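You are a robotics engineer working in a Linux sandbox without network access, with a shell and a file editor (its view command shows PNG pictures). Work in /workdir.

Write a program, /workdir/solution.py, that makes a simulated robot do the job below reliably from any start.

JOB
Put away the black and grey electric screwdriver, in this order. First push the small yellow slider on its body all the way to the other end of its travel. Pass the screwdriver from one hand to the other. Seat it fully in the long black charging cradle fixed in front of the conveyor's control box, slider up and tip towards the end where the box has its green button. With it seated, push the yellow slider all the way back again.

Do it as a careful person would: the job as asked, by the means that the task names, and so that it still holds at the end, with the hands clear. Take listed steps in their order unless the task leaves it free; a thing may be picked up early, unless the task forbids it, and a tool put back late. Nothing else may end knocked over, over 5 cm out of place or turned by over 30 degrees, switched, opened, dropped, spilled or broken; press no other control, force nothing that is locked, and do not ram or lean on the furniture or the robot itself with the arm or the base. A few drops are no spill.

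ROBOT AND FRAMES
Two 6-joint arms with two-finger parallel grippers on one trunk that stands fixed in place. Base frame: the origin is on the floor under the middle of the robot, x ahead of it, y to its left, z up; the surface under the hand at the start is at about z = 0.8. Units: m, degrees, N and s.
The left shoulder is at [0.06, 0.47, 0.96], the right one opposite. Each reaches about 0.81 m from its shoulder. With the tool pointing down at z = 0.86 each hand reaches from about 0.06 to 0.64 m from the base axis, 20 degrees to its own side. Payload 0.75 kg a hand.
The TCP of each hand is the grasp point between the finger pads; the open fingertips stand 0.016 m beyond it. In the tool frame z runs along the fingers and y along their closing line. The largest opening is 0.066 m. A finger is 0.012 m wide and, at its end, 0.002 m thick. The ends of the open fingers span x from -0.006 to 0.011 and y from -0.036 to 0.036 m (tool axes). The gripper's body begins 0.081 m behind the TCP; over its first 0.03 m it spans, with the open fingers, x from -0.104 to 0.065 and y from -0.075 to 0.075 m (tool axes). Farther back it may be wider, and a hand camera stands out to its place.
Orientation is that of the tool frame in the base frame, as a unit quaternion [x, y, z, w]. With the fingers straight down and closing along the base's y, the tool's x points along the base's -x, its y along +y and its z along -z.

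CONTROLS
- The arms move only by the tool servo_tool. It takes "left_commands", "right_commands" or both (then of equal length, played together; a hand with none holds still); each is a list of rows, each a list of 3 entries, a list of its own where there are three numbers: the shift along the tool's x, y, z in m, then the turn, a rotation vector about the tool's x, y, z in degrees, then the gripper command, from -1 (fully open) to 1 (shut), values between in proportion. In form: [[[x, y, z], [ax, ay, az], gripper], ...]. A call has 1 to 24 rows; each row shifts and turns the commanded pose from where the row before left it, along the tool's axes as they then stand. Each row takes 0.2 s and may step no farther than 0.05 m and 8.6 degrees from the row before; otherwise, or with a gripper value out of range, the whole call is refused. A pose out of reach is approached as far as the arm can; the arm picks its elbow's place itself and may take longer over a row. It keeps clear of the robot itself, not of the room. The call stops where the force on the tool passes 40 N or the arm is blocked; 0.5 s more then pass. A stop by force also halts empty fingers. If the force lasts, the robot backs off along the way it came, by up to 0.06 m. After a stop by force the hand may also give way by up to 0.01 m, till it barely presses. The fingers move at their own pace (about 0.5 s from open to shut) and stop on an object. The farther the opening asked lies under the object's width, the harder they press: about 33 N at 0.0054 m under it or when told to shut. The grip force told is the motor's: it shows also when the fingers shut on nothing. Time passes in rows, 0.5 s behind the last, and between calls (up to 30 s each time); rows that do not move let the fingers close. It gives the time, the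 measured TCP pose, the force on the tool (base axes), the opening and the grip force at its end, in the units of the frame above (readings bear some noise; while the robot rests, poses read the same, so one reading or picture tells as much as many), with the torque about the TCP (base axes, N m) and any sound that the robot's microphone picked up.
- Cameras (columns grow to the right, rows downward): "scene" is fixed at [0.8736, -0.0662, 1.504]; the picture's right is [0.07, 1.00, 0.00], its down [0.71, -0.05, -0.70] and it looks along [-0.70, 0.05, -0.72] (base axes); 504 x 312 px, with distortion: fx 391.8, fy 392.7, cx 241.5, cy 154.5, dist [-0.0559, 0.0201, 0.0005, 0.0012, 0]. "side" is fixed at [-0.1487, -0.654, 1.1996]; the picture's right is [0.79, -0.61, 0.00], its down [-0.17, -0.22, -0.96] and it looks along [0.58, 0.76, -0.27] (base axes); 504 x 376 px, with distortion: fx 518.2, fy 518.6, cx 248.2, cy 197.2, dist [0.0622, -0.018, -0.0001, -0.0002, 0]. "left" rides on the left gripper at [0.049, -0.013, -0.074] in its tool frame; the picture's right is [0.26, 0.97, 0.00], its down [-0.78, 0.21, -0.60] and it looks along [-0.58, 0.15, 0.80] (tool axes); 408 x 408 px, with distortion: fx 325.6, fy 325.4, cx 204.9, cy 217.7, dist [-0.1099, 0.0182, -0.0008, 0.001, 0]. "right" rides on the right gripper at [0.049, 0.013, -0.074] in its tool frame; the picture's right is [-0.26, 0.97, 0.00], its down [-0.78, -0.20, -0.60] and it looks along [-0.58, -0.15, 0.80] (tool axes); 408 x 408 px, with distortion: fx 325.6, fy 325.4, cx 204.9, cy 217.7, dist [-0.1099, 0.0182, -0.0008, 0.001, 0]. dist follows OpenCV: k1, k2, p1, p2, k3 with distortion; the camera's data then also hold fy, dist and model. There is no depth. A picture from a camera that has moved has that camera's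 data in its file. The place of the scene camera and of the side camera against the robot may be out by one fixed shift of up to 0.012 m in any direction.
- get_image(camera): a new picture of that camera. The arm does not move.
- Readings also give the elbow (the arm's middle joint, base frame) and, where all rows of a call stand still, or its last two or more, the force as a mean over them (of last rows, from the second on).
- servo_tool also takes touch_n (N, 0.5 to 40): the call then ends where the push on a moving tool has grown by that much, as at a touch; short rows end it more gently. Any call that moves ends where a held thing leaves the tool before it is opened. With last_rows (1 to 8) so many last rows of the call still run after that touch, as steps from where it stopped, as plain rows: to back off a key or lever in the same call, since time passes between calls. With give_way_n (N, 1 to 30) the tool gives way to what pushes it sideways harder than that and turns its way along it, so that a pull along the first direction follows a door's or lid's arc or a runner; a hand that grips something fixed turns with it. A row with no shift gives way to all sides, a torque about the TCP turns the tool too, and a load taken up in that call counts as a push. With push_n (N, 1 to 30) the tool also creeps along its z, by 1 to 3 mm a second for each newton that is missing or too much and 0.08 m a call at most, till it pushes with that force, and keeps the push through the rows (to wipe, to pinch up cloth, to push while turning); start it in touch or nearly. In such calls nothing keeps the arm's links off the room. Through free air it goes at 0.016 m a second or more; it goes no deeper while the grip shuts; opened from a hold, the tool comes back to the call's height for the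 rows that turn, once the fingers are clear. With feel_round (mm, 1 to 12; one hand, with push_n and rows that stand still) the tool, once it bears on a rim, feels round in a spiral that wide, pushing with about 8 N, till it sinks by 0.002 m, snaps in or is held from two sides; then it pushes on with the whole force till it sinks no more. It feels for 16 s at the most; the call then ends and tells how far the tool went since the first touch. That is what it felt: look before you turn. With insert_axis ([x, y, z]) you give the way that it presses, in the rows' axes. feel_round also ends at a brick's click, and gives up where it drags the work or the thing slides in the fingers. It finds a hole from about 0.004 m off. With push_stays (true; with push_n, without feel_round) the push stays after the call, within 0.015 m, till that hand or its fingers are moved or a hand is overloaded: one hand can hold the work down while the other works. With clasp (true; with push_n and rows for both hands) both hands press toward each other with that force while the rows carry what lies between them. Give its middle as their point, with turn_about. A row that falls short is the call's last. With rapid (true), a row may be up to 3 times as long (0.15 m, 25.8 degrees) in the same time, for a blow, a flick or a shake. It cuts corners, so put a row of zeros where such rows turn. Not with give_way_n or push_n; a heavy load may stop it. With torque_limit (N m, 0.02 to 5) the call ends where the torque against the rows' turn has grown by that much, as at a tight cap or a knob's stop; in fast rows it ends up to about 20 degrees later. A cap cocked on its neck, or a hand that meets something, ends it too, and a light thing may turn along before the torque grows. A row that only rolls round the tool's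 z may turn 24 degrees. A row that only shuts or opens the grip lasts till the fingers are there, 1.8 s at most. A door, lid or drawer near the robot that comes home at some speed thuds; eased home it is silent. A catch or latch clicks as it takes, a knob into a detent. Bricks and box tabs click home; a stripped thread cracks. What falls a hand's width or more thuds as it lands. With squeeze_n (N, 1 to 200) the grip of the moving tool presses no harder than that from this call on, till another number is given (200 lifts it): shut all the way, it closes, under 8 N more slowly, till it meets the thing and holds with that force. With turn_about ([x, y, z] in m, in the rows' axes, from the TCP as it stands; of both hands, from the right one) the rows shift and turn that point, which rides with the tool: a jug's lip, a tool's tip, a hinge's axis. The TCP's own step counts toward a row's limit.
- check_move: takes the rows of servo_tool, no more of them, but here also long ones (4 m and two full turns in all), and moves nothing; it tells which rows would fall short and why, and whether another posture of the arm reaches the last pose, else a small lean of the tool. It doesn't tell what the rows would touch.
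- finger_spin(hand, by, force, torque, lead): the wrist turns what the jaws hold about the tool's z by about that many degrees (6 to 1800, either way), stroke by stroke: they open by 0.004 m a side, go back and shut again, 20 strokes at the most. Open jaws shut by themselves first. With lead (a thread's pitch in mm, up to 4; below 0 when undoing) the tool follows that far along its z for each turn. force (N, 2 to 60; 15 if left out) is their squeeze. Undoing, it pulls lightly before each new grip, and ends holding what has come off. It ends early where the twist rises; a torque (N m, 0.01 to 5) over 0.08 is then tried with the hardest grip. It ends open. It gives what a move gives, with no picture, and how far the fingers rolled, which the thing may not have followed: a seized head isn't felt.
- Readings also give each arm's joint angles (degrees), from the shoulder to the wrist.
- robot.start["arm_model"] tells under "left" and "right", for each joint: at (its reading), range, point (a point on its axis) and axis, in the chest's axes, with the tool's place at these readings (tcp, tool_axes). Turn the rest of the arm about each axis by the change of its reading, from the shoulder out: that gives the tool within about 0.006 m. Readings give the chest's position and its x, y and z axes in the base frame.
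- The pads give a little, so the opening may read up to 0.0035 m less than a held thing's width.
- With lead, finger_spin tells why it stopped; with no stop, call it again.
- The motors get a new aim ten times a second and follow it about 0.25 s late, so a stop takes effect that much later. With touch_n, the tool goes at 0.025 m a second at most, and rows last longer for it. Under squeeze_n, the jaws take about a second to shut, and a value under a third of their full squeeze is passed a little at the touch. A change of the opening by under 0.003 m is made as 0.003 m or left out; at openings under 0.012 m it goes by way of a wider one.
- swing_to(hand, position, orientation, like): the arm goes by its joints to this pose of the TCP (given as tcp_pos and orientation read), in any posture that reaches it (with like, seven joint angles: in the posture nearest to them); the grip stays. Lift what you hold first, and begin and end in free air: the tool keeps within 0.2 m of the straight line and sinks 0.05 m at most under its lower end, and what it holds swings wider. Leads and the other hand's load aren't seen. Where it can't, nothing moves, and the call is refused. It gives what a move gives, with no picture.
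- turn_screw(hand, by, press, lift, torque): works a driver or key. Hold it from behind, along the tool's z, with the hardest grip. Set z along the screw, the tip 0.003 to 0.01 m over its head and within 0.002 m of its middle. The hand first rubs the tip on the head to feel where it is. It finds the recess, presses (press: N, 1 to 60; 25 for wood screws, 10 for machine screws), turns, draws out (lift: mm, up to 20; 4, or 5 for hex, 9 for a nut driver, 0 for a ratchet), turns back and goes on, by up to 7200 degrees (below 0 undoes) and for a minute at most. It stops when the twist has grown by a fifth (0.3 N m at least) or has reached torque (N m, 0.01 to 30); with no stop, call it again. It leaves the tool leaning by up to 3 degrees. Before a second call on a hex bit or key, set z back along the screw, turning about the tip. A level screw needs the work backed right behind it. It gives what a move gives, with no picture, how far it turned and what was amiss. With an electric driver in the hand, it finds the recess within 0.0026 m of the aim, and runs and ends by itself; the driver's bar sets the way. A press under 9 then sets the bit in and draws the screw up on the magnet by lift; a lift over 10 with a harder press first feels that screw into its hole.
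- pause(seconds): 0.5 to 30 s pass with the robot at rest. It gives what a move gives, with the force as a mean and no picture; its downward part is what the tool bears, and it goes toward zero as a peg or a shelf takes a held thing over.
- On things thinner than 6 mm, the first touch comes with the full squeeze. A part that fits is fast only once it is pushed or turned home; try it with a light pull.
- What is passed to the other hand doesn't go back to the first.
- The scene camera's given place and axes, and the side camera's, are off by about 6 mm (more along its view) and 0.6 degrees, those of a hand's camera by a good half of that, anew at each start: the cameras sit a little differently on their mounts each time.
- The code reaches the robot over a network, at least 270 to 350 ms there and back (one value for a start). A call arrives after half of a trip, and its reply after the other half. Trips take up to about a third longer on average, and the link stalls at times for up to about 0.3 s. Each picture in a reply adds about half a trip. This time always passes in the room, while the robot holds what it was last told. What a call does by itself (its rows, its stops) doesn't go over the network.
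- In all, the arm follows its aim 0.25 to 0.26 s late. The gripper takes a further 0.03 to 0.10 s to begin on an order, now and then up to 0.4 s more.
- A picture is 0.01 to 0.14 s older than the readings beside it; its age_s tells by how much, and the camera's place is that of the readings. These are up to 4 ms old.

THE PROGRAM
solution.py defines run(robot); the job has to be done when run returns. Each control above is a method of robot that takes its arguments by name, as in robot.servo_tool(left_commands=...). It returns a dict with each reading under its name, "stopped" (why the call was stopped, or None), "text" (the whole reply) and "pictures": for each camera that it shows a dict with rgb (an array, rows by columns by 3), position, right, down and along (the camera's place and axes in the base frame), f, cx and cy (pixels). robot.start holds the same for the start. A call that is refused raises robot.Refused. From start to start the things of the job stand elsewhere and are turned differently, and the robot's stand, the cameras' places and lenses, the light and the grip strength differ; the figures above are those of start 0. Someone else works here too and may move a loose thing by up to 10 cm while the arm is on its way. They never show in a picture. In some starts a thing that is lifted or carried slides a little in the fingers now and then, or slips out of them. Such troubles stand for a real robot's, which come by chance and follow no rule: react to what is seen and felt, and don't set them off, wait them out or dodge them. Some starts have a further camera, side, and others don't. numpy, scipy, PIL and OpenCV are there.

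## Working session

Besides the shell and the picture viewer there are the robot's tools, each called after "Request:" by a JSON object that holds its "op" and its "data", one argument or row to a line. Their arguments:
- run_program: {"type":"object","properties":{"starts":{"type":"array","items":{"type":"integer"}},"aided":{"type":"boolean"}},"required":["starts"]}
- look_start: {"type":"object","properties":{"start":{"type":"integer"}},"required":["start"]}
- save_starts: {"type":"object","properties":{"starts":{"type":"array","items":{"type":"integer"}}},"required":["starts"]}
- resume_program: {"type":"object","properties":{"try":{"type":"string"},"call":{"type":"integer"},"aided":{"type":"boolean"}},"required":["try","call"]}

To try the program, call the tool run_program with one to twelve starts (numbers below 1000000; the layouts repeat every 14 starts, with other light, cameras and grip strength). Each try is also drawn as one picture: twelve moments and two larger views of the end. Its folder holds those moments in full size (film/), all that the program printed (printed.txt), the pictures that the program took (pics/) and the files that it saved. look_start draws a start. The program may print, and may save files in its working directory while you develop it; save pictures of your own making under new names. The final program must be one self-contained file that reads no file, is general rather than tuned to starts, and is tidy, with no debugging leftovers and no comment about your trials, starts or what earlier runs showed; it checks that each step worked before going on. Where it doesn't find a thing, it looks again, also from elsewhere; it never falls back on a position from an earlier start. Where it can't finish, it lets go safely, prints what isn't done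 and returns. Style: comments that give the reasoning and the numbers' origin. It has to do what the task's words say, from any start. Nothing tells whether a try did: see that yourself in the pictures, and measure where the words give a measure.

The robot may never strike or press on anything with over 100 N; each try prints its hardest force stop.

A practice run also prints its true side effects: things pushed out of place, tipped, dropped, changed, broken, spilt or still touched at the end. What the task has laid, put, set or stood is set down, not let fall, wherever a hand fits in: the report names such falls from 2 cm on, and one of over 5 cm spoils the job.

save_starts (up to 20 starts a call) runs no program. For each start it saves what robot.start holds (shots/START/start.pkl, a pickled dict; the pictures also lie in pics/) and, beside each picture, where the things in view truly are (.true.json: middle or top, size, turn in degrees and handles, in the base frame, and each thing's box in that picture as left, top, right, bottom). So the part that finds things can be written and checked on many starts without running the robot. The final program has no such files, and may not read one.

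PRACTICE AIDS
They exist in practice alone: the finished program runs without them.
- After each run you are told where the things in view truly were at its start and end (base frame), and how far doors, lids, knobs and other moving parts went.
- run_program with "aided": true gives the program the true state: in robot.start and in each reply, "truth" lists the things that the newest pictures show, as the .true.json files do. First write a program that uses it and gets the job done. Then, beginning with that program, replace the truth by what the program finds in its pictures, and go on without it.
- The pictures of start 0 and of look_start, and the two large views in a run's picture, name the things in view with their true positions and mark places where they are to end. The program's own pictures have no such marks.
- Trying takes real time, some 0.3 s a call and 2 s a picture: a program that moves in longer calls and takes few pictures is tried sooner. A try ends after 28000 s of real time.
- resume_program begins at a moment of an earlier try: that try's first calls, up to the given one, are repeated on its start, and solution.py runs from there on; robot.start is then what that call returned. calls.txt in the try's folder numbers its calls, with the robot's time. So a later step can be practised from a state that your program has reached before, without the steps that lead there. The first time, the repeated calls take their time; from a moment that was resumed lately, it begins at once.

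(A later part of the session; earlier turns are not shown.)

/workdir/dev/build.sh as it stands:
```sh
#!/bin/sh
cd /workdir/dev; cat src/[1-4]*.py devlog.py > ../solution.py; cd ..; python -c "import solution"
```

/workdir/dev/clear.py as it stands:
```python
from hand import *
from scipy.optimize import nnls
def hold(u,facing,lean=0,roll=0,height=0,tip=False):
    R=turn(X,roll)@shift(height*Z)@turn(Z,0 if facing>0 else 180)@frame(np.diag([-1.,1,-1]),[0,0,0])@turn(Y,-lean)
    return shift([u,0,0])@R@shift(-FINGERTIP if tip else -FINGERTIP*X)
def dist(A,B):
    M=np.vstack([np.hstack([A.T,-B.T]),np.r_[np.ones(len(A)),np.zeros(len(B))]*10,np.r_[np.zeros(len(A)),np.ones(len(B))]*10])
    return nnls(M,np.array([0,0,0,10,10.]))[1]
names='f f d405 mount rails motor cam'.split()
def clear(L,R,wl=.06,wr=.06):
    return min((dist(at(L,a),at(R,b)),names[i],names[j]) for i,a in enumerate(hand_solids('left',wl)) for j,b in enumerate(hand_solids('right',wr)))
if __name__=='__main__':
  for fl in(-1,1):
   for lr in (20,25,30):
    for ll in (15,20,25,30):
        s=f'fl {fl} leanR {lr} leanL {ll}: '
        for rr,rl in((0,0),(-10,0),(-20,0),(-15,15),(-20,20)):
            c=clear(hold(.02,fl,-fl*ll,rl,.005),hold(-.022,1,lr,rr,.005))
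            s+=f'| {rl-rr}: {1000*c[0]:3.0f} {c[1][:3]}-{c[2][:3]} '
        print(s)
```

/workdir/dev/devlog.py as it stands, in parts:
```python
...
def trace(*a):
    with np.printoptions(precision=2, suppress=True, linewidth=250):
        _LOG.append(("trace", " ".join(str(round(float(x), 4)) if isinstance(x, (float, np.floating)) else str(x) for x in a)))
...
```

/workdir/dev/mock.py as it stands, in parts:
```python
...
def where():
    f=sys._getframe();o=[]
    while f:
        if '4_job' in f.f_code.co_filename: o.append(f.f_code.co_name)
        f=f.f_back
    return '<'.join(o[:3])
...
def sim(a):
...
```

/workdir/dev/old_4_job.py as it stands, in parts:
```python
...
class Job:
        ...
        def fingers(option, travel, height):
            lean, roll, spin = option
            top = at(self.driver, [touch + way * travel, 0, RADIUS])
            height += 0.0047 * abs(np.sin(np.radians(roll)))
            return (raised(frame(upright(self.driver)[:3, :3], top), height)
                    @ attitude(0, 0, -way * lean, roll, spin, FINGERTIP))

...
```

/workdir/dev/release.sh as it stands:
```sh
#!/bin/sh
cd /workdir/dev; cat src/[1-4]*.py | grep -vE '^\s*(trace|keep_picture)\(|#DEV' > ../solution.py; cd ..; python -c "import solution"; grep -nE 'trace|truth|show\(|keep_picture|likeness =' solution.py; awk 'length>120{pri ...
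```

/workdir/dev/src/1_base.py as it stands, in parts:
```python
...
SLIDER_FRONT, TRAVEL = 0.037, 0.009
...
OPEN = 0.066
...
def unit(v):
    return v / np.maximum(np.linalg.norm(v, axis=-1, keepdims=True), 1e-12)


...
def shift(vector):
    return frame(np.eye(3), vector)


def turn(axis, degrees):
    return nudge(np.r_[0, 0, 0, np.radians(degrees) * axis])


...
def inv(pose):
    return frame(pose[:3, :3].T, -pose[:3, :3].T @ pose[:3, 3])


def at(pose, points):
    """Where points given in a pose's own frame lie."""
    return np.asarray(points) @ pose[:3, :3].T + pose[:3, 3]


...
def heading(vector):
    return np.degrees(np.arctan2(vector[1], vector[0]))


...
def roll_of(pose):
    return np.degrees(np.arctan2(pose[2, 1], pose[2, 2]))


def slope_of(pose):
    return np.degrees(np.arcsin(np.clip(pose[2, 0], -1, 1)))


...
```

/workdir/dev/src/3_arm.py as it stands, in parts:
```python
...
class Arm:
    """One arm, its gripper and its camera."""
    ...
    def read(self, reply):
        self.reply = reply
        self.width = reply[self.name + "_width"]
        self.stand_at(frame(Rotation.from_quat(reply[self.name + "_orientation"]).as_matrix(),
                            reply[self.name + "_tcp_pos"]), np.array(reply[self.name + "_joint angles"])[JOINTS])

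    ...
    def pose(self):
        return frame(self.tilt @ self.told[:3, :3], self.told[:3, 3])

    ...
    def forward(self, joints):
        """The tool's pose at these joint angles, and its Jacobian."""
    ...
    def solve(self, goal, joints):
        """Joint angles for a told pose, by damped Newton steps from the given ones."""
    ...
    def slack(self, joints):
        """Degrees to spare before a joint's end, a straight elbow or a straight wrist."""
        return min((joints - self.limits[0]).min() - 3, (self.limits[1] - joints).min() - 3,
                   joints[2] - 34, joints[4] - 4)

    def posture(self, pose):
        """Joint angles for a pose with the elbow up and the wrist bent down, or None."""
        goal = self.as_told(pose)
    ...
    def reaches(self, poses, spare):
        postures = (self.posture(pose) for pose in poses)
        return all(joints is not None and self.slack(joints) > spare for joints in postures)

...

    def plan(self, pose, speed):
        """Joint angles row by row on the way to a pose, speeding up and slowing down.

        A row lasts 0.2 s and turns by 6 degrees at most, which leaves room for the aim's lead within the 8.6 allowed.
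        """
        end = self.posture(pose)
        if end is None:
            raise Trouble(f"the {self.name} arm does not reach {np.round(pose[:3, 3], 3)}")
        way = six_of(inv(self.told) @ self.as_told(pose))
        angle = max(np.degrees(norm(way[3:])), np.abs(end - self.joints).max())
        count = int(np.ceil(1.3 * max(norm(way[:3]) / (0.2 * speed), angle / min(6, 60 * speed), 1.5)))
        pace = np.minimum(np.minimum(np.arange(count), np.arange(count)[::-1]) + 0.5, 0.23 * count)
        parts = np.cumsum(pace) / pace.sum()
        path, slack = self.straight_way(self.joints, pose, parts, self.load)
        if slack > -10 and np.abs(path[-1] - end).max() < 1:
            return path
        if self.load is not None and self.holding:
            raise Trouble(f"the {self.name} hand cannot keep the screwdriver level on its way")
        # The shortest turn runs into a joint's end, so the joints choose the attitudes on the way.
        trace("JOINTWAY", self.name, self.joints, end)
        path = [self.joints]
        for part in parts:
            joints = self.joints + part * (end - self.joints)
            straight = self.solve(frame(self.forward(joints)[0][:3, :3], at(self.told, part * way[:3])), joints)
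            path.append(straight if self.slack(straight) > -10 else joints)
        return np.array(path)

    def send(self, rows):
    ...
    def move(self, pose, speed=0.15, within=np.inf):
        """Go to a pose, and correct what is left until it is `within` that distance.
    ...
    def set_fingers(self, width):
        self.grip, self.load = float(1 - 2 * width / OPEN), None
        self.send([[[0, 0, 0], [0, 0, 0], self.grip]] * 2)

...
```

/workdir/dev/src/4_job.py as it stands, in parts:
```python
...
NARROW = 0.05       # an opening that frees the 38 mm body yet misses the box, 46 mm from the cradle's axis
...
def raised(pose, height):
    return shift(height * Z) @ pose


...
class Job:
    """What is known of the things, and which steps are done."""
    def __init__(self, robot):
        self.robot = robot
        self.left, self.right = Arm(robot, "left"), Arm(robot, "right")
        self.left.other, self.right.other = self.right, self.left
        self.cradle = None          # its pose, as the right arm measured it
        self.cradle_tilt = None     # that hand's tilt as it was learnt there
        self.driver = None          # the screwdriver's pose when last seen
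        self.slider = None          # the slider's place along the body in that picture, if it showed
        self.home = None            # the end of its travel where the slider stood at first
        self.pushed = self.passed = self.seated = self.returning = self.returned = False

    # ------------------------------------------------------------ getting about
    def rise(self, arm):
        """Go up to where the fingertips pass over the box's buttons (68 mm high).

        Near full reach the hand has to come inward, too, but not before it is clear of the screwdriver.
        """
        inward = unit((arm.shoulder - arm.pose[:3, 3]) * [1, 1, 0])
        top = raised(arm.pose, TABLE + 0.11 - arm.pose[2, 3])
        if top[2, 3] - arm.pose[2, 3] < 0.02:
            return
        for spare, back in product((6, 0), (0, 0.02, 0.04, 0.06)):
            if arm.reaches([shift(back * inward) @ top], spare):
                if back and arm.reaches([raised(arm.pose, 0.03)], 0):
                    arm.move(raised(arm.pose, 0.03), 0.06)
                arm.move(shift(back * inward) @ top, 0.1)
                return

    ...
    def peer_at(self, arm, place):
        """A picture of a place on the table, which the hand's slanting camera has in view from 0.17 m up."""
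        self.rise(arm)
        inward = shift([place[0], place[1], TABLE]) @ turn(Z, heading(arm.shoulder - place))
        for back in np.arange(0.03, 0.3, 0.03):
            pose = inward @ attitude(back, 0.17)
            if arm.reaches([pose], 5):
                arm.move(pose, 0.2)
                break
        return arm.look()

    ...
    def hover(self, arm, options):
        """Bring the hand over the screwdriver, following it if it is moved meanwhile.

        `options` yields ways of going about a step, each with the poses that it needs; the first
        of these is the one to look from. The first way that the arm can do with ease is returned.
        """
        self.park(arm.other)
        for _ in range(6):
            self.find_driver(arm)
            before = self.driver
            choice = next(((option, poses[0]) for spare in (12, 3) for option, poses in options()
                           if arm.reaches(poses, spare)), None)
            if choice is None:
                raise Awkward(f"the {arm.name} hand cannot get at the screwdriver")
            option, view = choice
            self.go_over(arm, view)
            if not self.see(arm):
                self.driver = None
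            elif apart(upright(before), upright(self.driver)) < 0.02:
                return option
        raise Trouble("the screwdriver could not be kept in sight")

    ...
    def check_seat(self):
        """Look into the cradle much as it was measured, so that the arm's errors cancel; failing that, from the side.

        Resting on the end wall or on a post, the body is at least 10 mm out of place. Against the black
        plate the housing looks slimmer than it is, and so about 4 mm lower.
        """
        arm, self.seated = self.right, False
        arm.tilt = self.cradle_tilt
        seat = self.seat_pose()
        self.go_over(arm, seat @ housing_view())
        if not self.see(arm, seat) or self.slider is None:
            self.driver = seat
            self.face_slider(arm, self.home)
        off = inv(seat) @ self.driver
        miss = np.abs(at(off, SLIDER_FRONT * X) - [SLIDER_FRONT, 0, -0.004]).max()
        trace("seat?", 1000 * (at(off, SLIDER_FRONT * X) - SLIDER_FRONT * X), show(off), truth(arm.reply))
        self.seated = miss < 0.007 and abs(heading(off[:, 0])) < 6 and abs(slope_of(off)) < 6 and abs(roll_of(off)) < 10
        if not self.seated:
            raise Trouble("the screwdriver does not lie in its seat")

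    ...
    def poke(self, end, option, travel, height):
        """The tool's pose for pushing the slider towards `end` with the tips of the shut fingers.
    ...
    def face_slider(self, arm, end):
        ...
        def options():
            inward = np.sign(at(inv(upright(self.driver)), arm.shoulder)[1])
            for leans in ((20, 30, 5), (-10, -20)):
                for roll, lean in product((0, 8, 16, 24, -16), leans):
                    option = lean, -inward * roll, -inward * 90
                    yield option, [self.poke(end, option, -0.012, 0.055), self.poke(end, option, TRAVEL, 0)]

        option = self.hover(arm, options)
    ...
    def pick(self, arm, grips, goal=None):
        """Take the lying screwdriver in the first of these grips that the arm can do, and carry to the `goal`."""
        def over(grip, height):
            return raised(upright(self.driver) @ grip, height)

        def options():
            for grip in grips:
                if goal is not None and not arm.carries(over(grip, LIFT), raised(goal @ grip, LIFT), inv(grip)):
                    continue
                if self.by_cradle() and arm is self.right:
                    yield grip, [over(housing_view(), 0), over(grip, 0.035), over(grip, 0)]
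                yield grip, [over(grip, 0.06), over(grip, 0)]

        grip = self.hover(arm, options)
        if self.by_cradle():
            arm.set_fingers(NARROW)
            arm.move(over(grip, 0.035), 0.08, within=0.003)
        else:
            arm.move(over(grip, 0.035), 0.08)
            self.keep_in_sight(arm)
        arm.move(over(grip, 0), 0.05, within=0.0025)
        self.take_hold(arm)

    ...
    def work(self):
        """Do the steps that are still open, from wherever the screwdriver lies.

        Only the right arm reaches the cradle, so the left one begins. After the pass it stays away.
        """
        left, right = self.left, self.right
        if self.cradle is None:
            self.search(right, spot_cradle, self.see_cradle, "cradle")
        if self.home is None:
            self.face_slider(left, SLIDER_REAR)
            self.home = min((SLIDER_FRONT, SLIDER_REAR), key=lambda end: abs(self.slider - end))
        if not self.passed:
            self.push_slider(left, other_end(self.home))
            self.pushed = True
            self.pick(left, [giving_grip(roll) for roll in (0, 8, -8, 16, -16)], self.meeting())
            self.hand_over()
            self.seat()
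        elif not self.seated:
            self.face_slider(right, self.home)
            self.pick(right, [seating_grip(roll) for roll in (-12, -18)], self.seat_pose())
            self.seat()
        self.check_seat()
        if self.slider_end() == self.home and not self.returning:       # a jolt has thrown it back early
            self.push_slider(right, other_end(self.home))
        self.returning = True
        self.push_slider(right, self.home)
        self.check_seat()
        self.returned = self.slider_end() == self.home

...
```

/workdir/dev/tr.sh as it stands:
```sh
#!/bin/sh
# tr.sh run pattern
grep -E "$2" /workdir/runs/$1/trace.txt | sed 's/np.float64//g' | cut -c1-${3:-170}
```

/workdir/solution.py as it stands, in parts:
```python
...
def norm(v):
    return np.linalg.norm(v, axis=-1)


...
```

```bash
cd /workdir/dev; cp -r src src_v1; python - <<'E'
import re
p='src/3_arm.py';s=open(p).read()
def rep(a,b):
    global s
    assert s.count(a)==1,(s.count(a),a);s=s.replace(a,b)
rep('''        """Degrees to spare before a joint's end, a straight elbow or a straight wrist."""
''','''        """Degrees to spare before a joint's end, a straight elbow or a straight wrist.

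        The straighter the elbow, the more force the joints' friction reads as: about 35 N at a bend
        of 46 degrees, and at 34 enough to set off the 40 N stop in free air.
        """
''')
rep('''    def plan(self, pose, speed):''','''    def inward(self, pose, distance):
        return shift(distance * unit((self.shoulder - pose[:3, 3]) * [1, 1, 0])) @ pose

    def keep_bent(self, path):
        """Draw the hand in where its turning would stretch the arm on the way; a degree of bend takes 1.4 mm."""
        least = min(path[0][2], path[-1][2], 50)
        return np.array([self.solve(self.inward(self.forward(joints)[0], 0.0014 * max(least - joints[2], 0)), joints)
                         for joints in path])

    def plan(self, pose, speed):''')
rep('''< 1:
            return path
''','''< 1:
            return self.keep_bent(path)
''')
rep('''else joints)
        return np.array(path)
''','''else joints)
        return self.keep_bent(path)
''')
open(p,'w').write(s)
p='src/4_job.py';s=open(p).read()
rep('''        inward = unit((arm.shoulder - arm.pose[:3, 3]) * [1, 1, 0])
        top = raised''','''        top = raised''')
rep('''product((6, 0), (0, 0.02''','''product((14, 6, 0), (0, 0.02''')
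rep("arm.reaches([shift(back * inward) @ top], spare)","arm.reaches([arm.inward(top, back)], spare)")
rep("arm.move(shift(back * inward) @ top, 0.1)","arm.move(arm.inward(top, back), 0.1)")
rep('''            if arm.reaches([pose], 5):
                arm.move(pose, 0.2)''','''            if arm.reaches([pose], 14):
                arm.move(pose, 0.2)''')
rep('''        self.pushed = self.passed = self.seated = self.returning = self.returned = False
''','''        self.seated = False         # None while it lies in the cradle and a picture has yet to tell how
        self.pushed = self.passed = self.returning = self.returned = False
''')
rep("arm, self.seated = self.right, False","arm, self.seated = self.right, None")
rep("self.seated = miss < 0.007 and abs(heading(off[:, 0])) < 6 and abs(slope_of(off)) < 6 and abs(roll_of(off)) < 10",
    "self.seated = all(np.abs([miss, heading(off[:, 0]), slope_of(off), roll_of(off)]) < [0.007, 6, 6, 10])")
rep('''        arm.set_fingers(NARROW)
        arm.move(raised(arm.pose, 0.06), 0.05)
        arm.set_fingers(OPEN)
        self.returning = False
''','''        arm.set_fingers(NARROW)
        self.seated, self.returning = None, False
        arm.move(raised(arm.pose, 0.06), 0.05)
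        arm.set_fingers(OPEN)
''')
rep("elif not self.seated:","elif self.seated is False:")
open(p,'w').write(s)
E
./build.sh; head -12 lib.py; cat > el.py <<'E'
from mock import *
import mock
L=[(.353,.069,10,.517,-.15),(.423,.151,-65,.517,-.1),(.362,.305,-73,.517,-.1),(.354,.117,-39,.517,-.1),(.356,-.068,0,.517,-.15),(.317,-.114,-72,.567,-.15),(.359,-.042,-106,.567,-.05),(.289,-.063,-97,.517,-.15),(.352,-.055,-69,.517,-.15),(.324,-.05,-55,.517,-.15),(.339,-.053,-82,.517,-.1),(.376,.331,0,.567,-.1),(.368,.028,-102,.517,-.05),(.43,-.021,-68,.567,-.15)]
fs=Job.face_slider;O=[]
def f2(s,a,e):
    o=fs(s,a,e);O.append((a.name[0],*[int(v) for v in o[:2]]));return o
Job.face_slider=f2
pl=Arm.play;EL={}
def p2(s,path):
    EL[s.name]=min(EL.get(s.name,(999,)),(int(path[:,2].min()),where()[:22]));return pl(s,path)
Arm.play=p2
for i,(x,y,h,cx,cy) in enumerate(L):
    O.clear();EL.clear();r=sim((x,y,h+180,0,False,cx+.003,cy+.004))
    print(i,r[1],sorted(set(O)),EL,{k[5:]:round(1000*v[0]) for k,v in r[2].items() if k.startswith('hand')})
E
python el.py
```

```text
import glob,pickle,json
from common import mosaic,load,scatter
for _f in sorted(glob.glob('/workdir/dev/src/[0-9]*.py')): exec(compile(open(_f).read(),_f,'exec'))
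np.set_printoptions(precision=2,suppress=True,linewidth=170)
def drawfit(pic,fit,txt=''):
    im=np.ascontiguousarray(pic.data['rgb']).copy()
    im[cv2.morphologyEx(pic.free,cv2.MORPH_GRADIENT,np.ones((2,2)))>0]=(0,200,255)
    if fit is not None and hasattr(fit,'found'):
        for e,x in zip(fit.found,fit.miss): cv2.circle(im,tuple(np.round(e).astype(int)),1,(0,255,0) if abs(x)<1 else (255,0,0),-1)
    cv2.putText(im,txt,(3,im.shape[0]-6),0,.5,(255,0,255),2);return im
def tcp(r,h): return frame(Rotation.from_quat(r[h+'_orientation']).as_matrix(),r[h+'_tcp_pos'])
0 ['Done.'] [('l', 20, 0), ('r', 20, 0)] {'left': (74, 'go_over<hover<face_sli'), 'right': (57, 'go_over<check_seat<wor')} {'table': 6, 'box': 4, 'driver': 3}
1 ['Done.'] [('l', 20, 0), ('r', 30, 0)] {'left': (76, 'park<work<run'), 'right': (54, 'go_over<check_seat<wor')} {'table': 6, 'box': 4, 'driver': 3}
2 ['Done.'] [('l', 20, 0), ('r', 30, 0)] {'left': (76, 'park<work<run'), 'right': (54, 'go_over<check_seat<wor')} {'table': 6, 'box': 4, 'driver': 3}
3 ['Done.'] [('l', 20, 0), ('r', 30, 0)] {'left': (76, 'park<work<run'), 'right': (54, 'go_over<check_seat<wor')} {'table': 3, 'box': 4, 'driver': 3}
4 ['Done.'] [('l', 30, 0), ('r', 20, 0)] {'left': (46, 'rise<go_over<hover'), 'right': (57, 'go_over<check_seat<wor')} {'table': 3, 'box': 4, 'driver': 3}
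5 ['Done.'] [('l', 20, 0), ('r', 20, -8)] {'left': (55, 'go_over<hover<face_sli'), 'right': (47, 'go_over<check_seat<wor')} {'table': 6, 'box': 4, 'driver': 3}
6 ['Done.'] [('l', 20, 0), ('r', 30, -24)] {'left': (61, 'go_over<hover<face_sli'), 'right': (49, 'go_over<check_seat<wor')} {'table': 6, 'box': 4, 'driver': 3}
7 ['Done.'] [('l', 20, 0), ('r', 20, 0)] {'left': (54, 'go_over<hover<face_sli'), 'right': (57, 'go_over<check_seat<wor')} {'table': 6, 'box': 4, 'driver': 3}
8 ['Done.'] [('l', 20, 0), ('r', 20, 0)] {'left': (58, 'go_over<hover<face_sli'), 'right': (57, 'go_over<check_seat<wor')} {'table': 6, 'box': 4, 'driver': 3}
9 ['Done.'] [('l', 20, 0), ('r', 20, 0)] {'left': (52, 'go_over<hover<face_sli'), 'right': (57, 'go_over<check_seat<wor')} {'table': 6, 'box': 4, 'driver': 3}
10 ['Done.'] [('l', 20, 0), ('r', 30, 0)] {'left': (61, 'go_over<hover<face_sli'), 'right': (54, 'go_over<check_seat<wor')} {'table': 6, 'box': 4, 'driver': 3}
11 ['Done.'] [('l', 20, 0), ('r', 20, -16)] {'left': (76, 'park<work<run'), 'right': (45, 'go_over<check_seat<wor')} {'table': 6, 'box': 4, 'driver': 3}
12 ['Done.'] [('l', 20, 0), ('r', 30, -8)] {'left': (59, 'go_over<hover<face_sli'), 'right': (50, 'go_over<check_seat<wor')} {'table': 6, 'box': 4, 'driver': 3}
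13 ['Done.'] [('l', 20, 0), ('r', 20, -8)] {'left': (51, 'go_over<hover<face_sli'), 'right': (47, 'go_over<check_seat<wor')} {'table': 6, 'box': 4, 'driver': 3}
```

```bash
cd /workdir/dev; cat > el2.py <<'E'
from mock import *
job=Job(R);arm=job.right
for cx,cy in((.567,-.05),(.567,-.1),(.567,-.15)):
    job.driver=shift([cx+.004,cy+.005,.834])@turn(Z,92);end=SLIDER_FRONT
    inward=np.sign(at(inv(job.driver),arm.shoulder)[1])
    print(cx,cy)
    for roll in(0,8,16,24):
        row=[]
        for lean in(20,30,5):
            o=lean,-inward*roll,-inward*90
            q=[arm.posture(job.poke(end,o,*a)) for a in((-.012,.055),(TRAVEL,0),(.013,.025))]
            row.append('%d: '%lean+' '.join('--' if j is None else 'e%.0f/w%.0f/s%.0f'%(j[2],j[4],arm.slack(j)) for j in q))
        print('  roll',roll,' | '.join(row))
E
python el2.py
```

```text
0.567 -0.05
  roll 0 20: -- -- -- | 30: -- -- -- | 5: -- -- --
  roll 8 20: -- -- -- | 30: -- -- -- | 5: -- -- --
  roll 16 20: -- -- -- | 30: e40/w61/s6 e38/w56/s4 -- | 5: -- -- --
  roll 24 20: e42/w58/s8 e41/w53/s7 e35/w58/s1 | 30: e53/w47/s19 e52/w42/s16 e48/w46/s14 | 5: -- -- --
0.567 -0.1
  roll 0 20: -- -- -- | 30: -- -- -- | 5: -- -- --
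  roll 8 20: -- -- -- | 30: e42/w68/s8 e43/w62/s9 e38/w67/s4 | 5: -- -- --
  roll 16 20: e46/w64/s12 e47/w58/s13 e42/w62/s8 | 30: e56/w55/s22 e56/w49/s19 e53/w53/s19 | 5: -- -- --
  roll 24 20: e59/w50/s25 e59/w44/s21 e56/w48/s22 | 30: e66/w43/s29 e66/w37/s23 e63/w40/s24 | 5: e42/w68/s8 e41/w63/s7 e35/w69/s1
0.567 -0.15
  roll 0 20: -- -- -- | 30: e42/w78/s8 e44/w71/s10 e39/w75/s5 | 5: -- -- --
  roll 8 20: e47/w72/s13 e48/w65/s14 e44/w70/s10 | 30: e56/w65/s22 e57/w58/s20 e54/w62/s20 | 5: -- -- --
  roll 16 20: e60/w59/s26 e61/w52/s23 e58/w56/s24 | 30: e66/w53/s30 e67/w46/s25 e65/w50/s26 | 5: e45/w73/s11 e46/w67/s12 e41/w72/s7
  roll 24 20: e70/w46/s33 e71/w39/s27 e68/w43/s29 | 30: e75/w41/s34 e76/w35/s28 e74/w38/s30 | 5: e59/w60/s25 e59/w54/s22 e56/w58/s22
```

```bash
cd /workdir/dev; python - <<'E'
p='src/4_job.py';s=open(p).read()
def rep(a,b):
    global s
    assert s.count(a)==1,(s.count(a),a);s=s.replace(a,b)
rep('''                    yield option, [self.poke(end, option, -0.012, 0.055), self.poke(end, option, TRAVEL, 0)]
''','''                    fingers = partial(self.poke, end, option)
                    yield option, [fingers(-0.012, 0.055), fingers(TRAVEL, 0), fingers(TRAVEL + 0.004, 0.025)]
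''')
rep("for spare in (12, 3) for","for spare in (12, 7, 3) for")
open(p,'w').write(s)
E
./build.sh; python el.py | cut -c1-200 | sed "s/, 'go_over[^)]*//g"; python mock.py 100 0 | cut -c1-170; python mock.py 60 1 | cut -c1-170
```

```text
0 ['Done.'] [('l', 20, 0), ('r', 20, 0)] {'left': (74), 'right': (57)} {'table': 6, 'box': 4, 'driver': 3}
1 ['Done.'] [('l', 20, 0), ('r', 30, 0)] {'left': (76, 'park<work<run'), 'right': (54)} {'table': 6, 'box': 4, 'driver': 3}
2 ['Done.'] [('l', 20, 0), ('r', 30, 0)] {'left': (76, 'park<work<run'), 'right': (54)} {'table': 6, 'box': 4, 'driver': 3}
3 ['Done.'] [('l', 20, 0), ('r', 30, 0)] {'left': (76, 'park<work<run'), 'right': (54)} {'table': 3, 'box': 4, 'driver': 3}
4 ['Done.'] [('l', 30, 0), ('r', 20, 0)] {'left': (46, 'rise<go_over<hover'), 'right': (57)} {'table': 3, 'box': 4, 'driver': 3}
5 ['Done.'] [('l', 20, 0), ('r', 30, -8)] {'left': (55), 'right': (55, 'work<run')} {'table': 6, 'box': 4, 'driver': 3}
6 ['Done.'] [('l', 20, 0), ('r', 30, -24)] {'left': (61), 'right': (49)} {'table': 6, 'box': 4, 'driver': 3}
7 ['Done.'] [('l', 20, 0), ('r', 20, 0)] {'left': (54), 'right': (57)} {'table': 6, 'box': 4, 'driver': 3}
8 ['Done.'] [('l', 20, 0), ('r', 20, 0)] {'left': (58), 'right': (57)} {'table': 6, 'box': 4, 'driver': 3}
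9 ['Done.'] [('l', 20, 0), ('r', 20, 0)] {'left': (52), 'right': (57)} {'table': 6, 'box': 4, 'driver': 3}
10 ['Done.'] [('l', 20, 0), ('r', 30, 0)] {'left': (61), 'right': (54)} {'table': 6, 'box': 4, 'driver': 3}
11 ['Done.'] [('l', 20, 0), ('r', 30, -16)] {'left': (76, 'park<work<run'), 'right': (54, 'work<run')} {'table': 6, 'box': 4, 'driver': 3}
12 ['Done.'] [('l', 20, 0), ('r', 30, -8)] {'left': (59), 'right': (50)} {'table': 6, 'box': 4, 'driver': 3}
13 ['Done.'] [('l', 20, 0), ('r', 30, -8)] {'left': (51), 'right': (55, 'work<run')} {'table': 6, 'box': 4, 'driver': 3}
Counter({(1, 'Done.'): 79, (2, 'Done.'): 21}) rows [533.5 682.  696. ]
[('Done.', 100), ('driver out anew: the left hand cannot get at the screwdriver', 21)]
load-table p10 -3
    -3 set_down<lay_out<run (0.273, -0.171, -155, 0, False, 0.567, -0.05)
    -3 set_down<lay_out<run (0.292, -0.16, 29, 0, False, 0.567, -0.1)
    -3 set_down<lay_out<run (0.3, 0.21, -85, 0, False, 0.517, -0.15)
hand-table p10 0
    -1 pick<lay_out<run (0.331, -0.107, -39, 0, False, 0.567, -0.05)
    -1 pick<lay_out<run (0.333, -0.073, -79, 0, False, 0.517, -0.15)
    -1 pick<lay_out<run (0.344, -0.026, -80, 0, False, 0.567, -0.05)
load-box p10 27
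    27 seat<work<run (0.24, 0.271, 127, 0, False, 0.567, -0.1)
    27 seat<work<run (0.244, 0.28, 5, 0, False, 0.567, -0.05)
    27 seat<work<run (0.245, 0.163, -111, 0, False, 0.517, -0.15)
load-cradle p10 16
    3 carry<hand_over<work (0.405, 0.108, -121, 0, False, 0.517, -0.05)
    11 set_down<lay_out<run (0.394, 0.005, -71, 0, False, 0.517, -0.1)
    13 carry<hand_over<work (0.307, -0.119, -108, 0, False, 0.517, -0.05)
hand-box p10 4
    4 seat<work<run (0.24, 0.271, 127, 0, False, 0.567, -0.1)
    4 seat<work<run (0.244, 0.28, 5, 0, False, 0.567, -0.05)
    4 seat<work<run (0.245, 0.163, -111, 0, False, 0.517, -0.15)
hand-driver p10 3
    2 rise<withdraw<set_down (0.331, -0.107, -39, 0, False, 0.567, -0.05)
    2 rise<withdraw<set_down (0.333, -0.073, -79, 0, False, 0.517, -0.15)
    2 rise<withdraw<set_down (0.344, -0.026, -80, 0, False, 0.567, -0.05)
slack p10 12
    6 set_down<lay_out<run (0.307, -0.119, -108, 0, False, 0.517, -0.05)
    6 set_down<lay_out<run (0.421, -0.13, -67, 0, False, 0.517, -0.1)
    10 rise<go_over<hover (0.304, -0.127, 61, 0, False, 0.567, -0.05)
Counter({(2, 'Done.'): 40, (1, 'Done.'): 17, (3, 'Done.'): 2, (41, 'Not done'): 1}) rows [486.5 529.2 652. ]
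[('Done.', 59), ('Laying the screwdriver out anew: the slider does not face up', 26), ('river out anew: the right hand cannot get at the screwdriver', 19), ('Not done: se
(0.49, 0.074, 89, 63, True, 0.567, -0.15) river out anew: the right hand cannot get at the screwdriver | Starting over from where things are: the screwdriver lies out of 
hand-table p10 -1
    -3 set_down<lay_out<run (0.333, -0.004, 160, 63, True, 0.517, -0.1)
    -2 set_down<lay_out<run (0.325, 0.057, -159, 63, True, 0.567, -0.1)
    -1 pick<lay_out<run (0.284, -0.117, -25, -63, True, 0.517, -0.15)
hand-box p10 4
    4 seat<work<run (0.272, -0.122, -152, -63, True, 0.517, -0.05)
    4 seat<work<run (0.284, -0.117, -25, -63, True, 0.517, -0.15)
    4 seat<work<run (0.287, -0.225, 133, 0, True, 0.567, -0.15)
load-table p10 -3
    -3 set_down<lay_out<run (0.272, -0.122, -152, -63, True, 0.517, -0.05)
    -3 set_down<lay_out<run (0.284, -0.117, -25, -63, True, 0.517, -0.15)
    -3 set_down<lay_out<run (0.29, -0.101, -37, -63, True, 0.567, -0.05)
load-box p10 27
    27 seat<work<run (0.272, -0.122, -152, -63, True, 0.517, -0.05)
    27 seat<work<run (0.284, -0.117, -25, -63, True, 0.517, -0.15)
    27 seat<work<run (0.287, -0.225, 133, 0, True, 0.567, -0.15)
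hand-driver p10 2
    -6 rise<withdraw<set_down (0.325, 0.057, -159, 63, True, 0.567, -0.1)
    -5 rise<withdraw<set_down (0.333, -0.004, 160, 63, True, 0.517, -0.1)
    1 seat<work<run (0.403, -0.039, 166, 0, True, 0.567, -0.1)
slack p10 8
    8 set_down<lay_out<run (0.305, -0.092, 107, 63, True, 0.567, -0.1)
    8 set_down<lay_out<run (0.339, -0.015, -108, 63, True, 0.567, -0.1)
    8 set_down<lay_out<run (0.361, 0.097, 153, 0, True, 0.517, -0.15)
load-cradle p10 10
    5 set_down<lay_out<run (0.399, -0.159, -93, -63, True, 0.517, -0.05)
    9 carry<seat<work (0.367, -0.24, -135, 0, True, 0.517, -0.15)
    9 set_down<lay_out<run (0.462, -0.116, -63, 0, True, 0.567, -0.05)
```

Request:
{"op": "run_program", "data": {
  "starts": [118,109],
  "aided": true
}}

```text
start 118: the program ran to its end; ended at 182 s after 91 calls; force stops 0; side effects: none; picture: runs/027_start118/film.png
truly, at the start (base frame, m): screwdriver direction slider middle [0.369, -0.006, 0.841], slid to 0.0 (shut 0.0, open 0.009); electric screwdriver middle [0.359, -0.042, 0.819], turned -106.0 degrees; charging cradle top [0.567, -0.05, 0.812], turned -90.0 degrees; screwdriver bit middle [0.394, 0.078, 0.819], turned to 0.0 degrees (shut 0.0, open 360.0); screwdriver chuck middle [0.387, 0.053, 0.819], slid to -0.0 (shut 0.0, open 0.003); pan head screw middle [0.57, 0.081, 0.807], turned 137.0 degrees; steel screw dish middle [0.584, 0.085, 0.809], turned -90.0 degrees; green start button middle [0.638, -0.048, 0.866], slid to -0.0 (shut 0.0, open 0.004); red stop button middle [0.638, -0.095, 0.866], slid to -0.0 (shut 0.0, open 0.004); belt speed dial middle [0.638, -0.202, 0.87], turned to 0.0 degrees (shut -135.0, open 135.0); belt direction switch middle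 [0.638, -0.147, 0.87], turned to 45.0 degrees (shut -45.0, open 45.0); emergency stop button middle [0.665, -0.263, 0.884], slid to 0.0 (shut 0.0, open 0.006)
truly, at the end (base frame, m): screwdriver direction slider middle [0.568, -0.011, 0.853], slid to 0.0 (shut 0.0, open 0.009); electric screwdriver middle [0.568, -0.048, 0.831], turned -90.0 degrees; charging cradle top [0.567, -0.05, 0.812], turned -90.0 degrees; contact block slider middle [0.586, -0.51, 0.845], slid to 0.045 (shut 0.0, open 0.045); lid middle [0.678, -0.41, 0.943], turned -90.0 degrees; black test lead middle [0.589, -0.594, 0.866]; emergency stop button middle [0.665, -0.263, 0.884], slid to 0.0 (shut 0.0, open 0.006); belt speed dial middle [0.638, -0.202, 0.87], turned to 0.0 degrees (shut -135.0, open 135.0); detergent bottle middle [0.678, -0.41, 0.874], turned -90.0 degrees; test supply switch middle [0.53, -0.695, 0.884], turned to -45.0 degrees (shut -45.0, open 45.0); belt direction switch middle [0.638, -0.147, 0.87], turned to 45.0 degrees (shut -45.0, open 45.0); screwdriver bit middle [0.568, 0.076, 0.831], turned to -0.0 degrees (shut 0.0, open 360.0); cross screwdriver middle [0.43, -0.74, 0.815], turned -86.0 degrees; antistatic brush middle [0.35, -0.731, 0.805], turned -96.0 degrees; steel screw dish middle [0.584, 0.085, 0.809], turned -90.0 degrees; screwdriver chuck middle [0.568, 0.051, 0.831], slid to -0.0 (shut 0.0, open 0.003)
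truly, parts that move: screwdriver direction slider slides from 0 (shut) to 9 (open) mm: 0 at the start, 0 to 9 on the way, 0 at the end; screwdriver bit turns from 0 (shut) to 360 (open) degrees: 0 at the start, 0 to 0 on the way, -0 at the end; screwdriver chuck slides from 0 (shut) to 3 (open) mm: -0 at the start, -0 to -0 on the way, -0 at the end; green start button slides from 0 (shut) to 4 (open) mm: -0 at the start, -0 to -0 on the way, -0 at the end; red stop button slides from 0 (shut) to 4 (open) mm: -0 at the start, -0 to -0 on the way, -0 at the end; belt speed dial turns from -135 (shut) to 135 (open) degrees: 0 at the start, 0 to 0 on the way, 0 at the end; belt direction switch turns from -45 (shut) to 45 (open) degrees: 45 at the start, 45 to 45 on the way, 45 at the end; emergency stop button slides from 0 (shut) to 6 (open) mm: 0 at the start, 0 to 0 on the way, 0 at the end
Done.

start 109: the program ran to its end; ended at 190 s after 92 calls; force stops 0; side effects: none; picture: runs/027_start109/film.png
truly, at the start (base frame, m): screwdriver direction slider middle [0.339, 0.331, 0.841], slid to 0.0 (shut 0.0, open 0.009); electric screwdriver middle [0.376, 0.331, 0.819], turned 0.0 degrees; charging cradle top [0.567, -0.1, 0.812], turned -90.0 degrees; screwdriver chuck middle [0.277, 0.331, 0.819], slid to -0.0 (shut 0.0, open 0.003); screwdriver bit middle [0.251, 0.33, 0.819], turned to -0.0 degrees (shut 0.0, open 360.0); green start button middle [0.638, -0.098, 0.866], slid to -0.0 (shut 0.0, open 0.004); red stop button middle [0.638, -0.145, 0.866], slid to -0.0 (shut 0.0, open 0.004); pan head screw middle [0.653, 0.225, 0.807], turned 9.0 degrees; yellow code scanner middle [0.585, 0.66, 0.813], turned -90.0 degrees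; belt direction switch middle [0.638, -0.197, 0.87], turned to 45.0 degrees (shut -45.0, open 45.0); steel screw dish middle [0.655, 0.204, 0.809], turned -90.0 degrees
truly, at the end (base frame, m): screwdriver direction slider middle [0.568, -0.062, 0.853], slid to 0.0001 (shut 0.0, open 0.009); electric screwdriver middle [0.568, -0.099, 0.831], turned -90.0 degrees; charging cradle top [0.567, -0.1, 0.812], turned -90.0 degrees; belt speed dial middle [0.638, -0.252, 0.87], turned to 0.0 degrees (shut -135.0, open 135.0); contact block slider middle [0.586, -0.56, 0.845], slid to 0.045 (shut 0.0, open 0.045); emergency stop button middle [0.665, -0.313, 0.884], slid to 0.0 (shut 0.0, open 0.006); lid middle [0.678, -0.46, 0.943], turned -90.0 degrees; belt direction switch middle [0.638, -0.197, 0.87], turned to 45.0 degrees (shut -45.0, open 45.0); detergent bottle middle [0.678, -0.46, 0.874], turned -90.0 degrees; red stop button middle [0.638, -0.145, 0.866], slid to -0.0 (shut 0.0, open 0.004); black test lead middle [0.589, -0.644, 0.866]; pan head screw middle [0.653, 0.225, 0.807], turned 9.0 degrees; main switch middle [0.692, -0.24, 0.87], turned to 90.0 degrees (shut 0.0, open 90.0); steel screw dish middle [0.655, 0.204, 0.809], turned -90.0 degrees; green start button middle [0.638, -0.098, 0.866], slid to -0.0 (shut 0.0, open 0.004)
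truly, parts that move: screwdriver direction slider slides from 0 (shut) to 9 (open) mm: 0 at the start, 0 to 9 on the way, 0.1 at the end; screwdriver chuck slides from 0 (shut) to 3 (open) mm: -0 at the start, -0 to -0 on the way, -0 at the end; screwdriver bit turns from 0 (shut) to 360 (open) degrees: -0 at the start, -0 to -0 on the way, 0 at the end; green start button slides from 0 (shut) to 4 (open) mm: -0 at the start, -0 to -0 on the way, -0 at the end; red stop button slides from 0 (shut) to 4 (open) mm: -0 at the start, -0 to -0 on the way, -0 at the end; belt direction switch turns from -45 (shut) to 45 (open) degrees: 45 at the start, 45 to 45 on the way, 45 at the end; belt speed dial turns from -135 (shut) to 135 (open) degrees: 0 at the start, 0 to 0 on the way, 0 at the end; main switch turns from 0 (shut) to 90 (open) degrees: 90 at the start, 90 to 90 on the way, 90 at the end
Done.
```

```bash
cd /workdir/dev; python - <<'E'
import re,numpy as np
for r in('027_start118','027_start109'):
    v=[]
    for l in open(f'../runs/{r}/trace.txt'):
        m=re.match(r'(\d+) play (\w+) (\d+) dq \[(.*?)\].*\] \[(.*?)\] (\d+)$',l.strip())
        if m: v.append((int(m[6]),round(float(np.linalg.norm(eval('['+m[5]+']')))),m[2][0],int(m[1])))
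    print(r,'straightest',sorted(v)[:4],'hardest',sorted(v,key=lambda e:-e[1])[:3])
E
./tr.sh 027_start118 'push|seat\?|lowered' 130 | tail -9; ./release.sh; cp ../solution.py release_v2.py
```

```text
027_start118 straightest [(49, 7, 'r', 9), (49, 28, 'l', 18), (54, 13, 'r', 84), (54, 21, 'r', 85)] hardest [(54, 33, 'r', 86), (57, 32, 'r', 89), (62, 31, 'r', 11)]
027_start109 straightest [(52, 26, 'r', 6), (55, 8, 'r', 86), (57, 9, 'r', 85), (57, 23, 'r', 84)] hardest [(52, 26, 'r', 6), (67, 26, 'r', 89), (67, 25, 'r', 66)]
31 push 5.3651 4.6067 | TRUE [0.359, -0.042, 0.819] y-106.0 t0 s0.009
65 lowered (1.7 -0.1 3.7 h0.5 s0.3 r-0.4) | TRUE [0.568, -0.047, 0.834] y-90.0 t4 s0.009
70 seat? [ 2.48 -4.47 -5.41] (2.5 -3.9 -5.5 h-0.9 s0.1 r-0.9) | TRUE [0.568, -0.048, 0.831] y-91.0 t0 s0.009
79 push -1.6187 3.8083 | TRUE [0.568, -0.048, 0.831] y-91.0 t1 s0.0085
80 push 2.2026 4.1827 | TRUE [0.568, -0.048, 0.831] y-91.0 t0 s0.0085
81 push 3.069 3.8364 | TRUE [0.568, -0.048, 0.831] y-91.0 t0 s0.008
82 push 5.7665 4.0095 | TRUE [0.567, -0.048, 0.831] y-91.0 t2 s0.0055
83 push 11.3593 4.2513 | TRUE [0.566, -0.048, 0.832] y-90.0 t4 s0.0002
90 seat? [ 2.96 -3.88 -4.93] (3.0 -3.5 -5.2 h-0.6 s0.4 r-0.6) | TRUE [0.568, -0.048, 0.831] y-90.0 t0 s0.0
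 1364  8445 66702 solution.py
```

Request:
{"op": "run_program", "data": {
  "starts": [200,201,202,203,204,205,206,207,208,209,210,211]
}}

```text
start 200: the program ran to its end; ended at 184 s after 92 calls; force stops 0; side effects: none; picture: runs/028_start200/film.png
truly, at the start (base frame, m): screwdriver direction slider middle [0.319, -0.068, 0.841], slid to 0.0 (shut 0.0, open 0.009); electric screwdriver middle [0.356, -0.068, 0.819], turned 0.0 degrees; charging cradle top [0.517, -0.15, 0.812], turned -90.0 degrees; screwdriver chuck middle [0.257, -0.069, 0.819], slid to -0.0 (shut 0.0, open 0.003); screwdriver bit middle [0.231, -0.069, 0.819], turned to -0.0 degrees (shut 0.0, open 360.0); belt speed dial middle [0.588, -0.302, 0.87], turned to 0.0 degrees (shut -135.0, open 135.0); emergency stop button middle [0.615, -0.363, 0.884], slid to 0.0 (shut 0.0, open 0.006); belt direction switch middle [0.588, -0.247, 0.87], turned to 45.0 degrees (shut -45.0, open 45.0); lid middle [0.628, -0.51, 0.943], turned -90.0 degrees; red stop button middle [0.588, -0.195, 0.866], slid to -0.0 (shut 0.0, open 0.004); main switch middle [0.642, -0.29, 0.87], turned to 90.0 degrees (shut 0.0, open 90.0); green start button middle [0.588, -0.148, 0.866], slid to -0.0 (shut 0.0, open 0.004); detergent bottle middle [0.628, -0.51, 0.874], turned -90.0 degrees; pan head screw middle [0.623, -0.019, 0.807], turned 137.0 degrees; pan head screw middle [0.626, -0.007, 0.807], turned -62.0 degrees; pan head screw middle [0.635, 0.006, 0.807], turned 9.0 degrees
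truly, at the end (base frame, m): screwdriver direction slider middle [0.518, -0.115, 0.853], slid to 0.0001 (shut 0.0, open 0.009); electric screwdriver middle [0.518, -0.153, 0.831], turned -90.0 degrees; charging cradle top [0.517, -0.15, 0.812], turned -90.0 degrees; belt speed dial middle [0.588, -0.302, 0.87], turned to 0.0 degrees (shut -135.0, open 135.0); belt direction switch middle [0.588, -0.247, 0.87], turned to 45.0 degrees (shut -45.0, open 45.0); emergency stop button middle [0.615, -0.363, 0.884], slid to 0.0 (shut 0.0, open 0.006); red stop button middle [0.588, -0.195, 0.866], slid to -0.0 (shut 0.0, open 0.004); lid middle [0.628, -0.51, 0.943], turned -90.0 degrees; main switch middle [0.642, -0.29, 0.87], turned to 90.0 degrees (shut 0.0, open 90.0); contact block slider middle [0.536, -0.61, 0.845], slid to 0.045 (shut 0.0, open 0.045); green start button middle [0.588, -0.148, 0.866], slid to -0.0 (shut 0.0, open 0.004); detergent bottle middle [0.628, -0.51, 0.874], turned -90.0 degrees; screwdriver chuck middle [0.518, -0.053, 0.831], slid to -0.0 (shut 0.0, open 0.003); screwdriver bit middle [0.518, -0.028, 0.831], turned to 0.0 degrees (shut 0.0, open 360.0); black test lead middle [0.539, -0.694, 0.866]
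truly, parts that move: screwdriver direction slider slides from 0 (shut) to 9 (open) mm: 0 at the start, 0 to 9 on the way, 0.1 at the end; screwdriver chuck slides from 0 (shut) to 3 (open) mm: -0 at the start, -0 to -0 on the way, -0 at the end; screwdriver bit turns from 0 (shut) to 360 (open) degrees: -0 at the start, -0 to -0 on the way, 0 at the end; belt speed dial turns from -135 (shut) to 135 (open) degrees: 0 at the start, 0 to 0 on the way, 0 at the end; emergency stop button slides from 0 (shut) to 6 (open) mm: 0 at the start, 0 to 0 on the way, 0 at the end; belt direction switch turns from -45 (shut) to 45 (open) degrees: 45 at the start, 45 to 45 on the way, 45 at the end; red stop button slides from 0 (shut) to 4 (open) mm: -0 at the start, -0 to -0 on the way, -0 at the end; main switch turns from 0 (shut) to 90 (open) degrees: 90 at the start, 90 to 90 on the way, 90 at the end
Done.

start 201: the program ran to its end; ended at 182 s after 90 calls; force stops 0; side effects: none; picture: runs/028_start201/film.png
truly, at the start (base frame, m): screwdriver direction slider middle [0.306, -0.078, 0.841], slid to 0.0 (shut 0.0, open 0.009); electric screwdriver middle [0.317, -0.114, 0.819], turned -72.0 degrees; charging cradle top [0.567, -0.15, 0.812], turned -90.0 degrees; screwdriver bit middle [0.279, 0.005, 0.819], turned to -0.0 degrees (shut 0.0, open 360.0); screwdriver chuck middle [0.287, -0.019, 0.819], slid to -0.0 (shut 0.0, open 0.003); pan head screw middle [0.528, -0.019, 0.807], turned 137.0 degrees; pan head screw middle [0.531, -0.007, 0.807], turned -62.0 degrees; pan head screw middle [0.54, 0.005, 0.807], turned 9.0 degrees; pan head screw middle [0.542, -0.008, 0.807], turned 155.0 degrees; pan head screw middle [0.539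, -0.021, 0.807], turned 19.0 degrees; steel screw dish middle [0.542, -0.015, 0.809], turned -90.0 degrees; pan head screw middle [0.553, -0.007, 0.807], turned -68.0 degrees; pan head screw middle [0.556, 0.003, 0.807], turned 61.0 degrees; pan head screw middle [0.552, -0.019, 0.807], turned 142.0 degrees; pan head screw middle [0.557, -0.029, 0.807], turned 168.0 degrees; pan head screw middle [0.563, -0.02, 0.807], turned 111.0 degrees
truly, at the end (base frame, m): screwdriver direction slider middle [0.568, -0.115, 0.853], slid to 0.0 (shut 0.0, open 0.009); electric screwdriver middle [0.568, -0.152, 0.831], turned -90.0 degrees; charging cradle top [0.567, -0.15, 0.812], turned -90.0 degrees; belt speed dial middle [0.638, -0.302, 0.87], turned to 0.0 degrees (shut -135.0, open 135.0); belt direction switch middle [0.638, -0.247, 0.87], turned to 45.0 degrees (shut -45.0, open 45.0); emergency stop button middle [0.665, -0.363, 0.884], slid to 0.0 (shut 0.0, open 0.006); red stop button middle [0.638, -0.195, 0.866], slid to -0.0 (shut 0.0, open 0.004); contact block slider middle [0.586, -0.61, 0.845], slid to 0.045 (shut 0.0, open 0.045); lid middle [0.678, -0.51, 0.943], turned -90.0 degrees; main switch middle [0.692, -0.29, 0.87], turned to 90.0 degrees (shut 0.0, open 90.0); green start button middle [0.638, -0.148, 0.866], slid to -0.0 (shut 0.0, open 0.004); yellow code scanner middle [0.585, 0.61, 0.813], turned -90.0 degrees; detergent bottle middle [0.678, -0.51, 0.874], turned -90.0 degrees; scan button middle [0.585, 0.622, 0.826], slid to -0.0 (shut 0.0, open 0.002); screwdriver chuck middle [0.568, -0.053, 0.831], slid to -0.0 (shut 0.0, open 0.003)
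truly, parts that move: screwdriver direction slider slides from 0 (shut) to 9 (open) mm: 0 at the start, 0 to 9 on the way, 0 at the end; screwdriver bit turns from 0 (shut) to 360 (open) degrees: -0 at the start, -0 to -0 on the way, -0 at the end; screwdriver chuck slides from 0 (shut) to 3 (open) mm: -0 at the start, -0 to -0 on the way, -0 at the end; belt direction switch turns from -45 (shut) to 45 (open) degrees: 45 at the start, 45 to 45 on the way, 45 at the end; belt speed dial turns from -135 (shut) to 135 (open) degrees: 0 at the start, 0 to 0 on the way, 0 at the end; red stop button slides from 0 (shut) to 4 (open) mm: -0 at the start, -0 to -0 on the way, -0 at the end; green start button slides from 0 (shut) to 4 (open) mm: -0 at the start, -0 to -0 on the way, -0 at the end; emergency stop button slides from 0 (shut) to 6 (open) mm: 0 at the start, 0 to 0 on the way, 0 at the end
Done.

start 202: the program ran to its end; ended at 183 s after 91 calls; force stops 0; side effects: none; picture: runs/028_start202/film.png
truly, at the start (base frame, m): screwdriver direction slider middle [0.369, -0.006, 0.841], slid to 0.0 (shut 0.0, open 0.009); electric screwdriver middle [0.359, -0.042, 0.819], turned -106.0 degrees; charging cradle top [0.567, -0.05, 0.812], turned -90.0 degrees; screwdriver bit middle [0.394, 0.078, 0.819], turned to 0.0 degrees (shut 0.0, open 360.0); screwdriver chuck middle [0.387, 0.053, 0.819], slid to -0.0 (shut 0.0, open 0.003); belt speed dial middle [0.638, -0.202, 0.87], turned to 0.0 degrees (shut -135.0, open 135.0); belt direction switch middle [0.638, -0.147, 0.87], turned to 45.0 degrees (shut -45.0, open 45.0); pan head screw middle [0.57, 0.081, 0.807], turned 137.0 degrees; pan head screw middle [0.573, 0.093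, 0.807], turned -62.0 degrees; pan head screw middle [0.582, 0.106, 0.807], turned 9.0 degrees; pan head screw middle [0.584, 0.092, 0.807], turned 155.0 degrees; pan head screw middle [0.581, 0.079, 0.807], turned 19.0 degrees; steel screw dish middle [0.584, 0.085, 0.809], turned -90.0 degrees; red stop button middle [0.638, -0.095, 0.866], slid to -0.0 (shut 0.0, open 0.004); pan head screw middle [0.594, 0.081, 0.807], turned 142.0 degrees; emergency stop button middle [0.665, -0.263, 0.884], slid to 0.0 (shut 0.0, open 0.006)
truly, at the end (base frame, m): screwdriver direction slider middle [0.568, -0.01, 0.853], slid to 0.0 (shut 0.0, open 0.009); electric screwdriver middle [0.568, -0.047, 0.831], turned -91.0 degrees; charging cradle top [0.567, -0.05, 0.812], turned -90.0 degrees; contact block slider middle [0.586, -0.51, 0.845], slid to 0.045 (shut 0.0, open 0.045); lid middle [0.678, -0.41, 0.943], turned -90.0 degrees; black test lead middle [0.589, -0.594, 0.866]; emergency stop button middle [0.665, -0.263, 0.884], slid to 0.0 (shut 0.0, open 0.006); belt speed dial middle [0.638, -0.202, 0.87], turned to 0.0 degrees (shut -135.0, open 135.0); detergent bottle middle [0.678, -0.41, 0.874], turned -90.0 degrees; test supply switch middle [0.53, -0.695, 0.884], turned to -45.0 degrees (shut -45.0, open 45.0); belt direction switch middle [0.638, -0.147, 0.87], turned to 45.0 degrees (shut -45.0, open 45.0); screwdriver bit middle [0.569, 0.077, 0.831], turned to 0.0 degrees (shut 0.0, open 360.0); cross screwdriver middle [0.43, -0.74, 0.815], turned -86.0 degrees; pan head screw middle [0.582, 0.106, 0.807], turned 9.0 degrees; pan head screw middle [0.573, 0.093, 0.807], turned -62.0 degrees; pan head screw middle [0.57, 0.081, 0.807], turned 137.0 degrees
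truly, parts that move: screwdriver direction slider slides from 0 (shut) to 9 (open) mm: 0 at the start, 0 to 9 on the way, 0 at the end; screwdriver bit turns from 0 (shut) to 360 (open) degrees: 0 at the start, 0 to 0 on the way, 0 at the end; screwdriver chuck slides from 0 (shut) to 3 (open) mm: -0 at the start, -0 to -0 on the way, -0 at the end; belt speed dial turns from -135 (shut) to 135 (open) degrees: 0 at the start, 0 to 0 on the way, 0 at the end; belt direction switch turns from -45 (shut) to 45 (open) degrees: 45 at the start, 45 to 45 on the way, 45 at the end; red stop button slides from 0 (shut) to 4 (open) mm: -0 at the start, -0 to -0 on the way, -0 at the end; emergency stop button slides from 0 (shut) to 6 (open) mm: 0 at the start, 0 to 0 on the way, 0 at the end; green start button slides from 0 (shut) to 4 (open) mm: -0 at the start, -0 to -0 on the way, -0 at the end
Done.

start 203: the program ran to its end; ended at 171 s after 86 calls; force stops 0; side effects: none; picture: runs/028_start203/film.png
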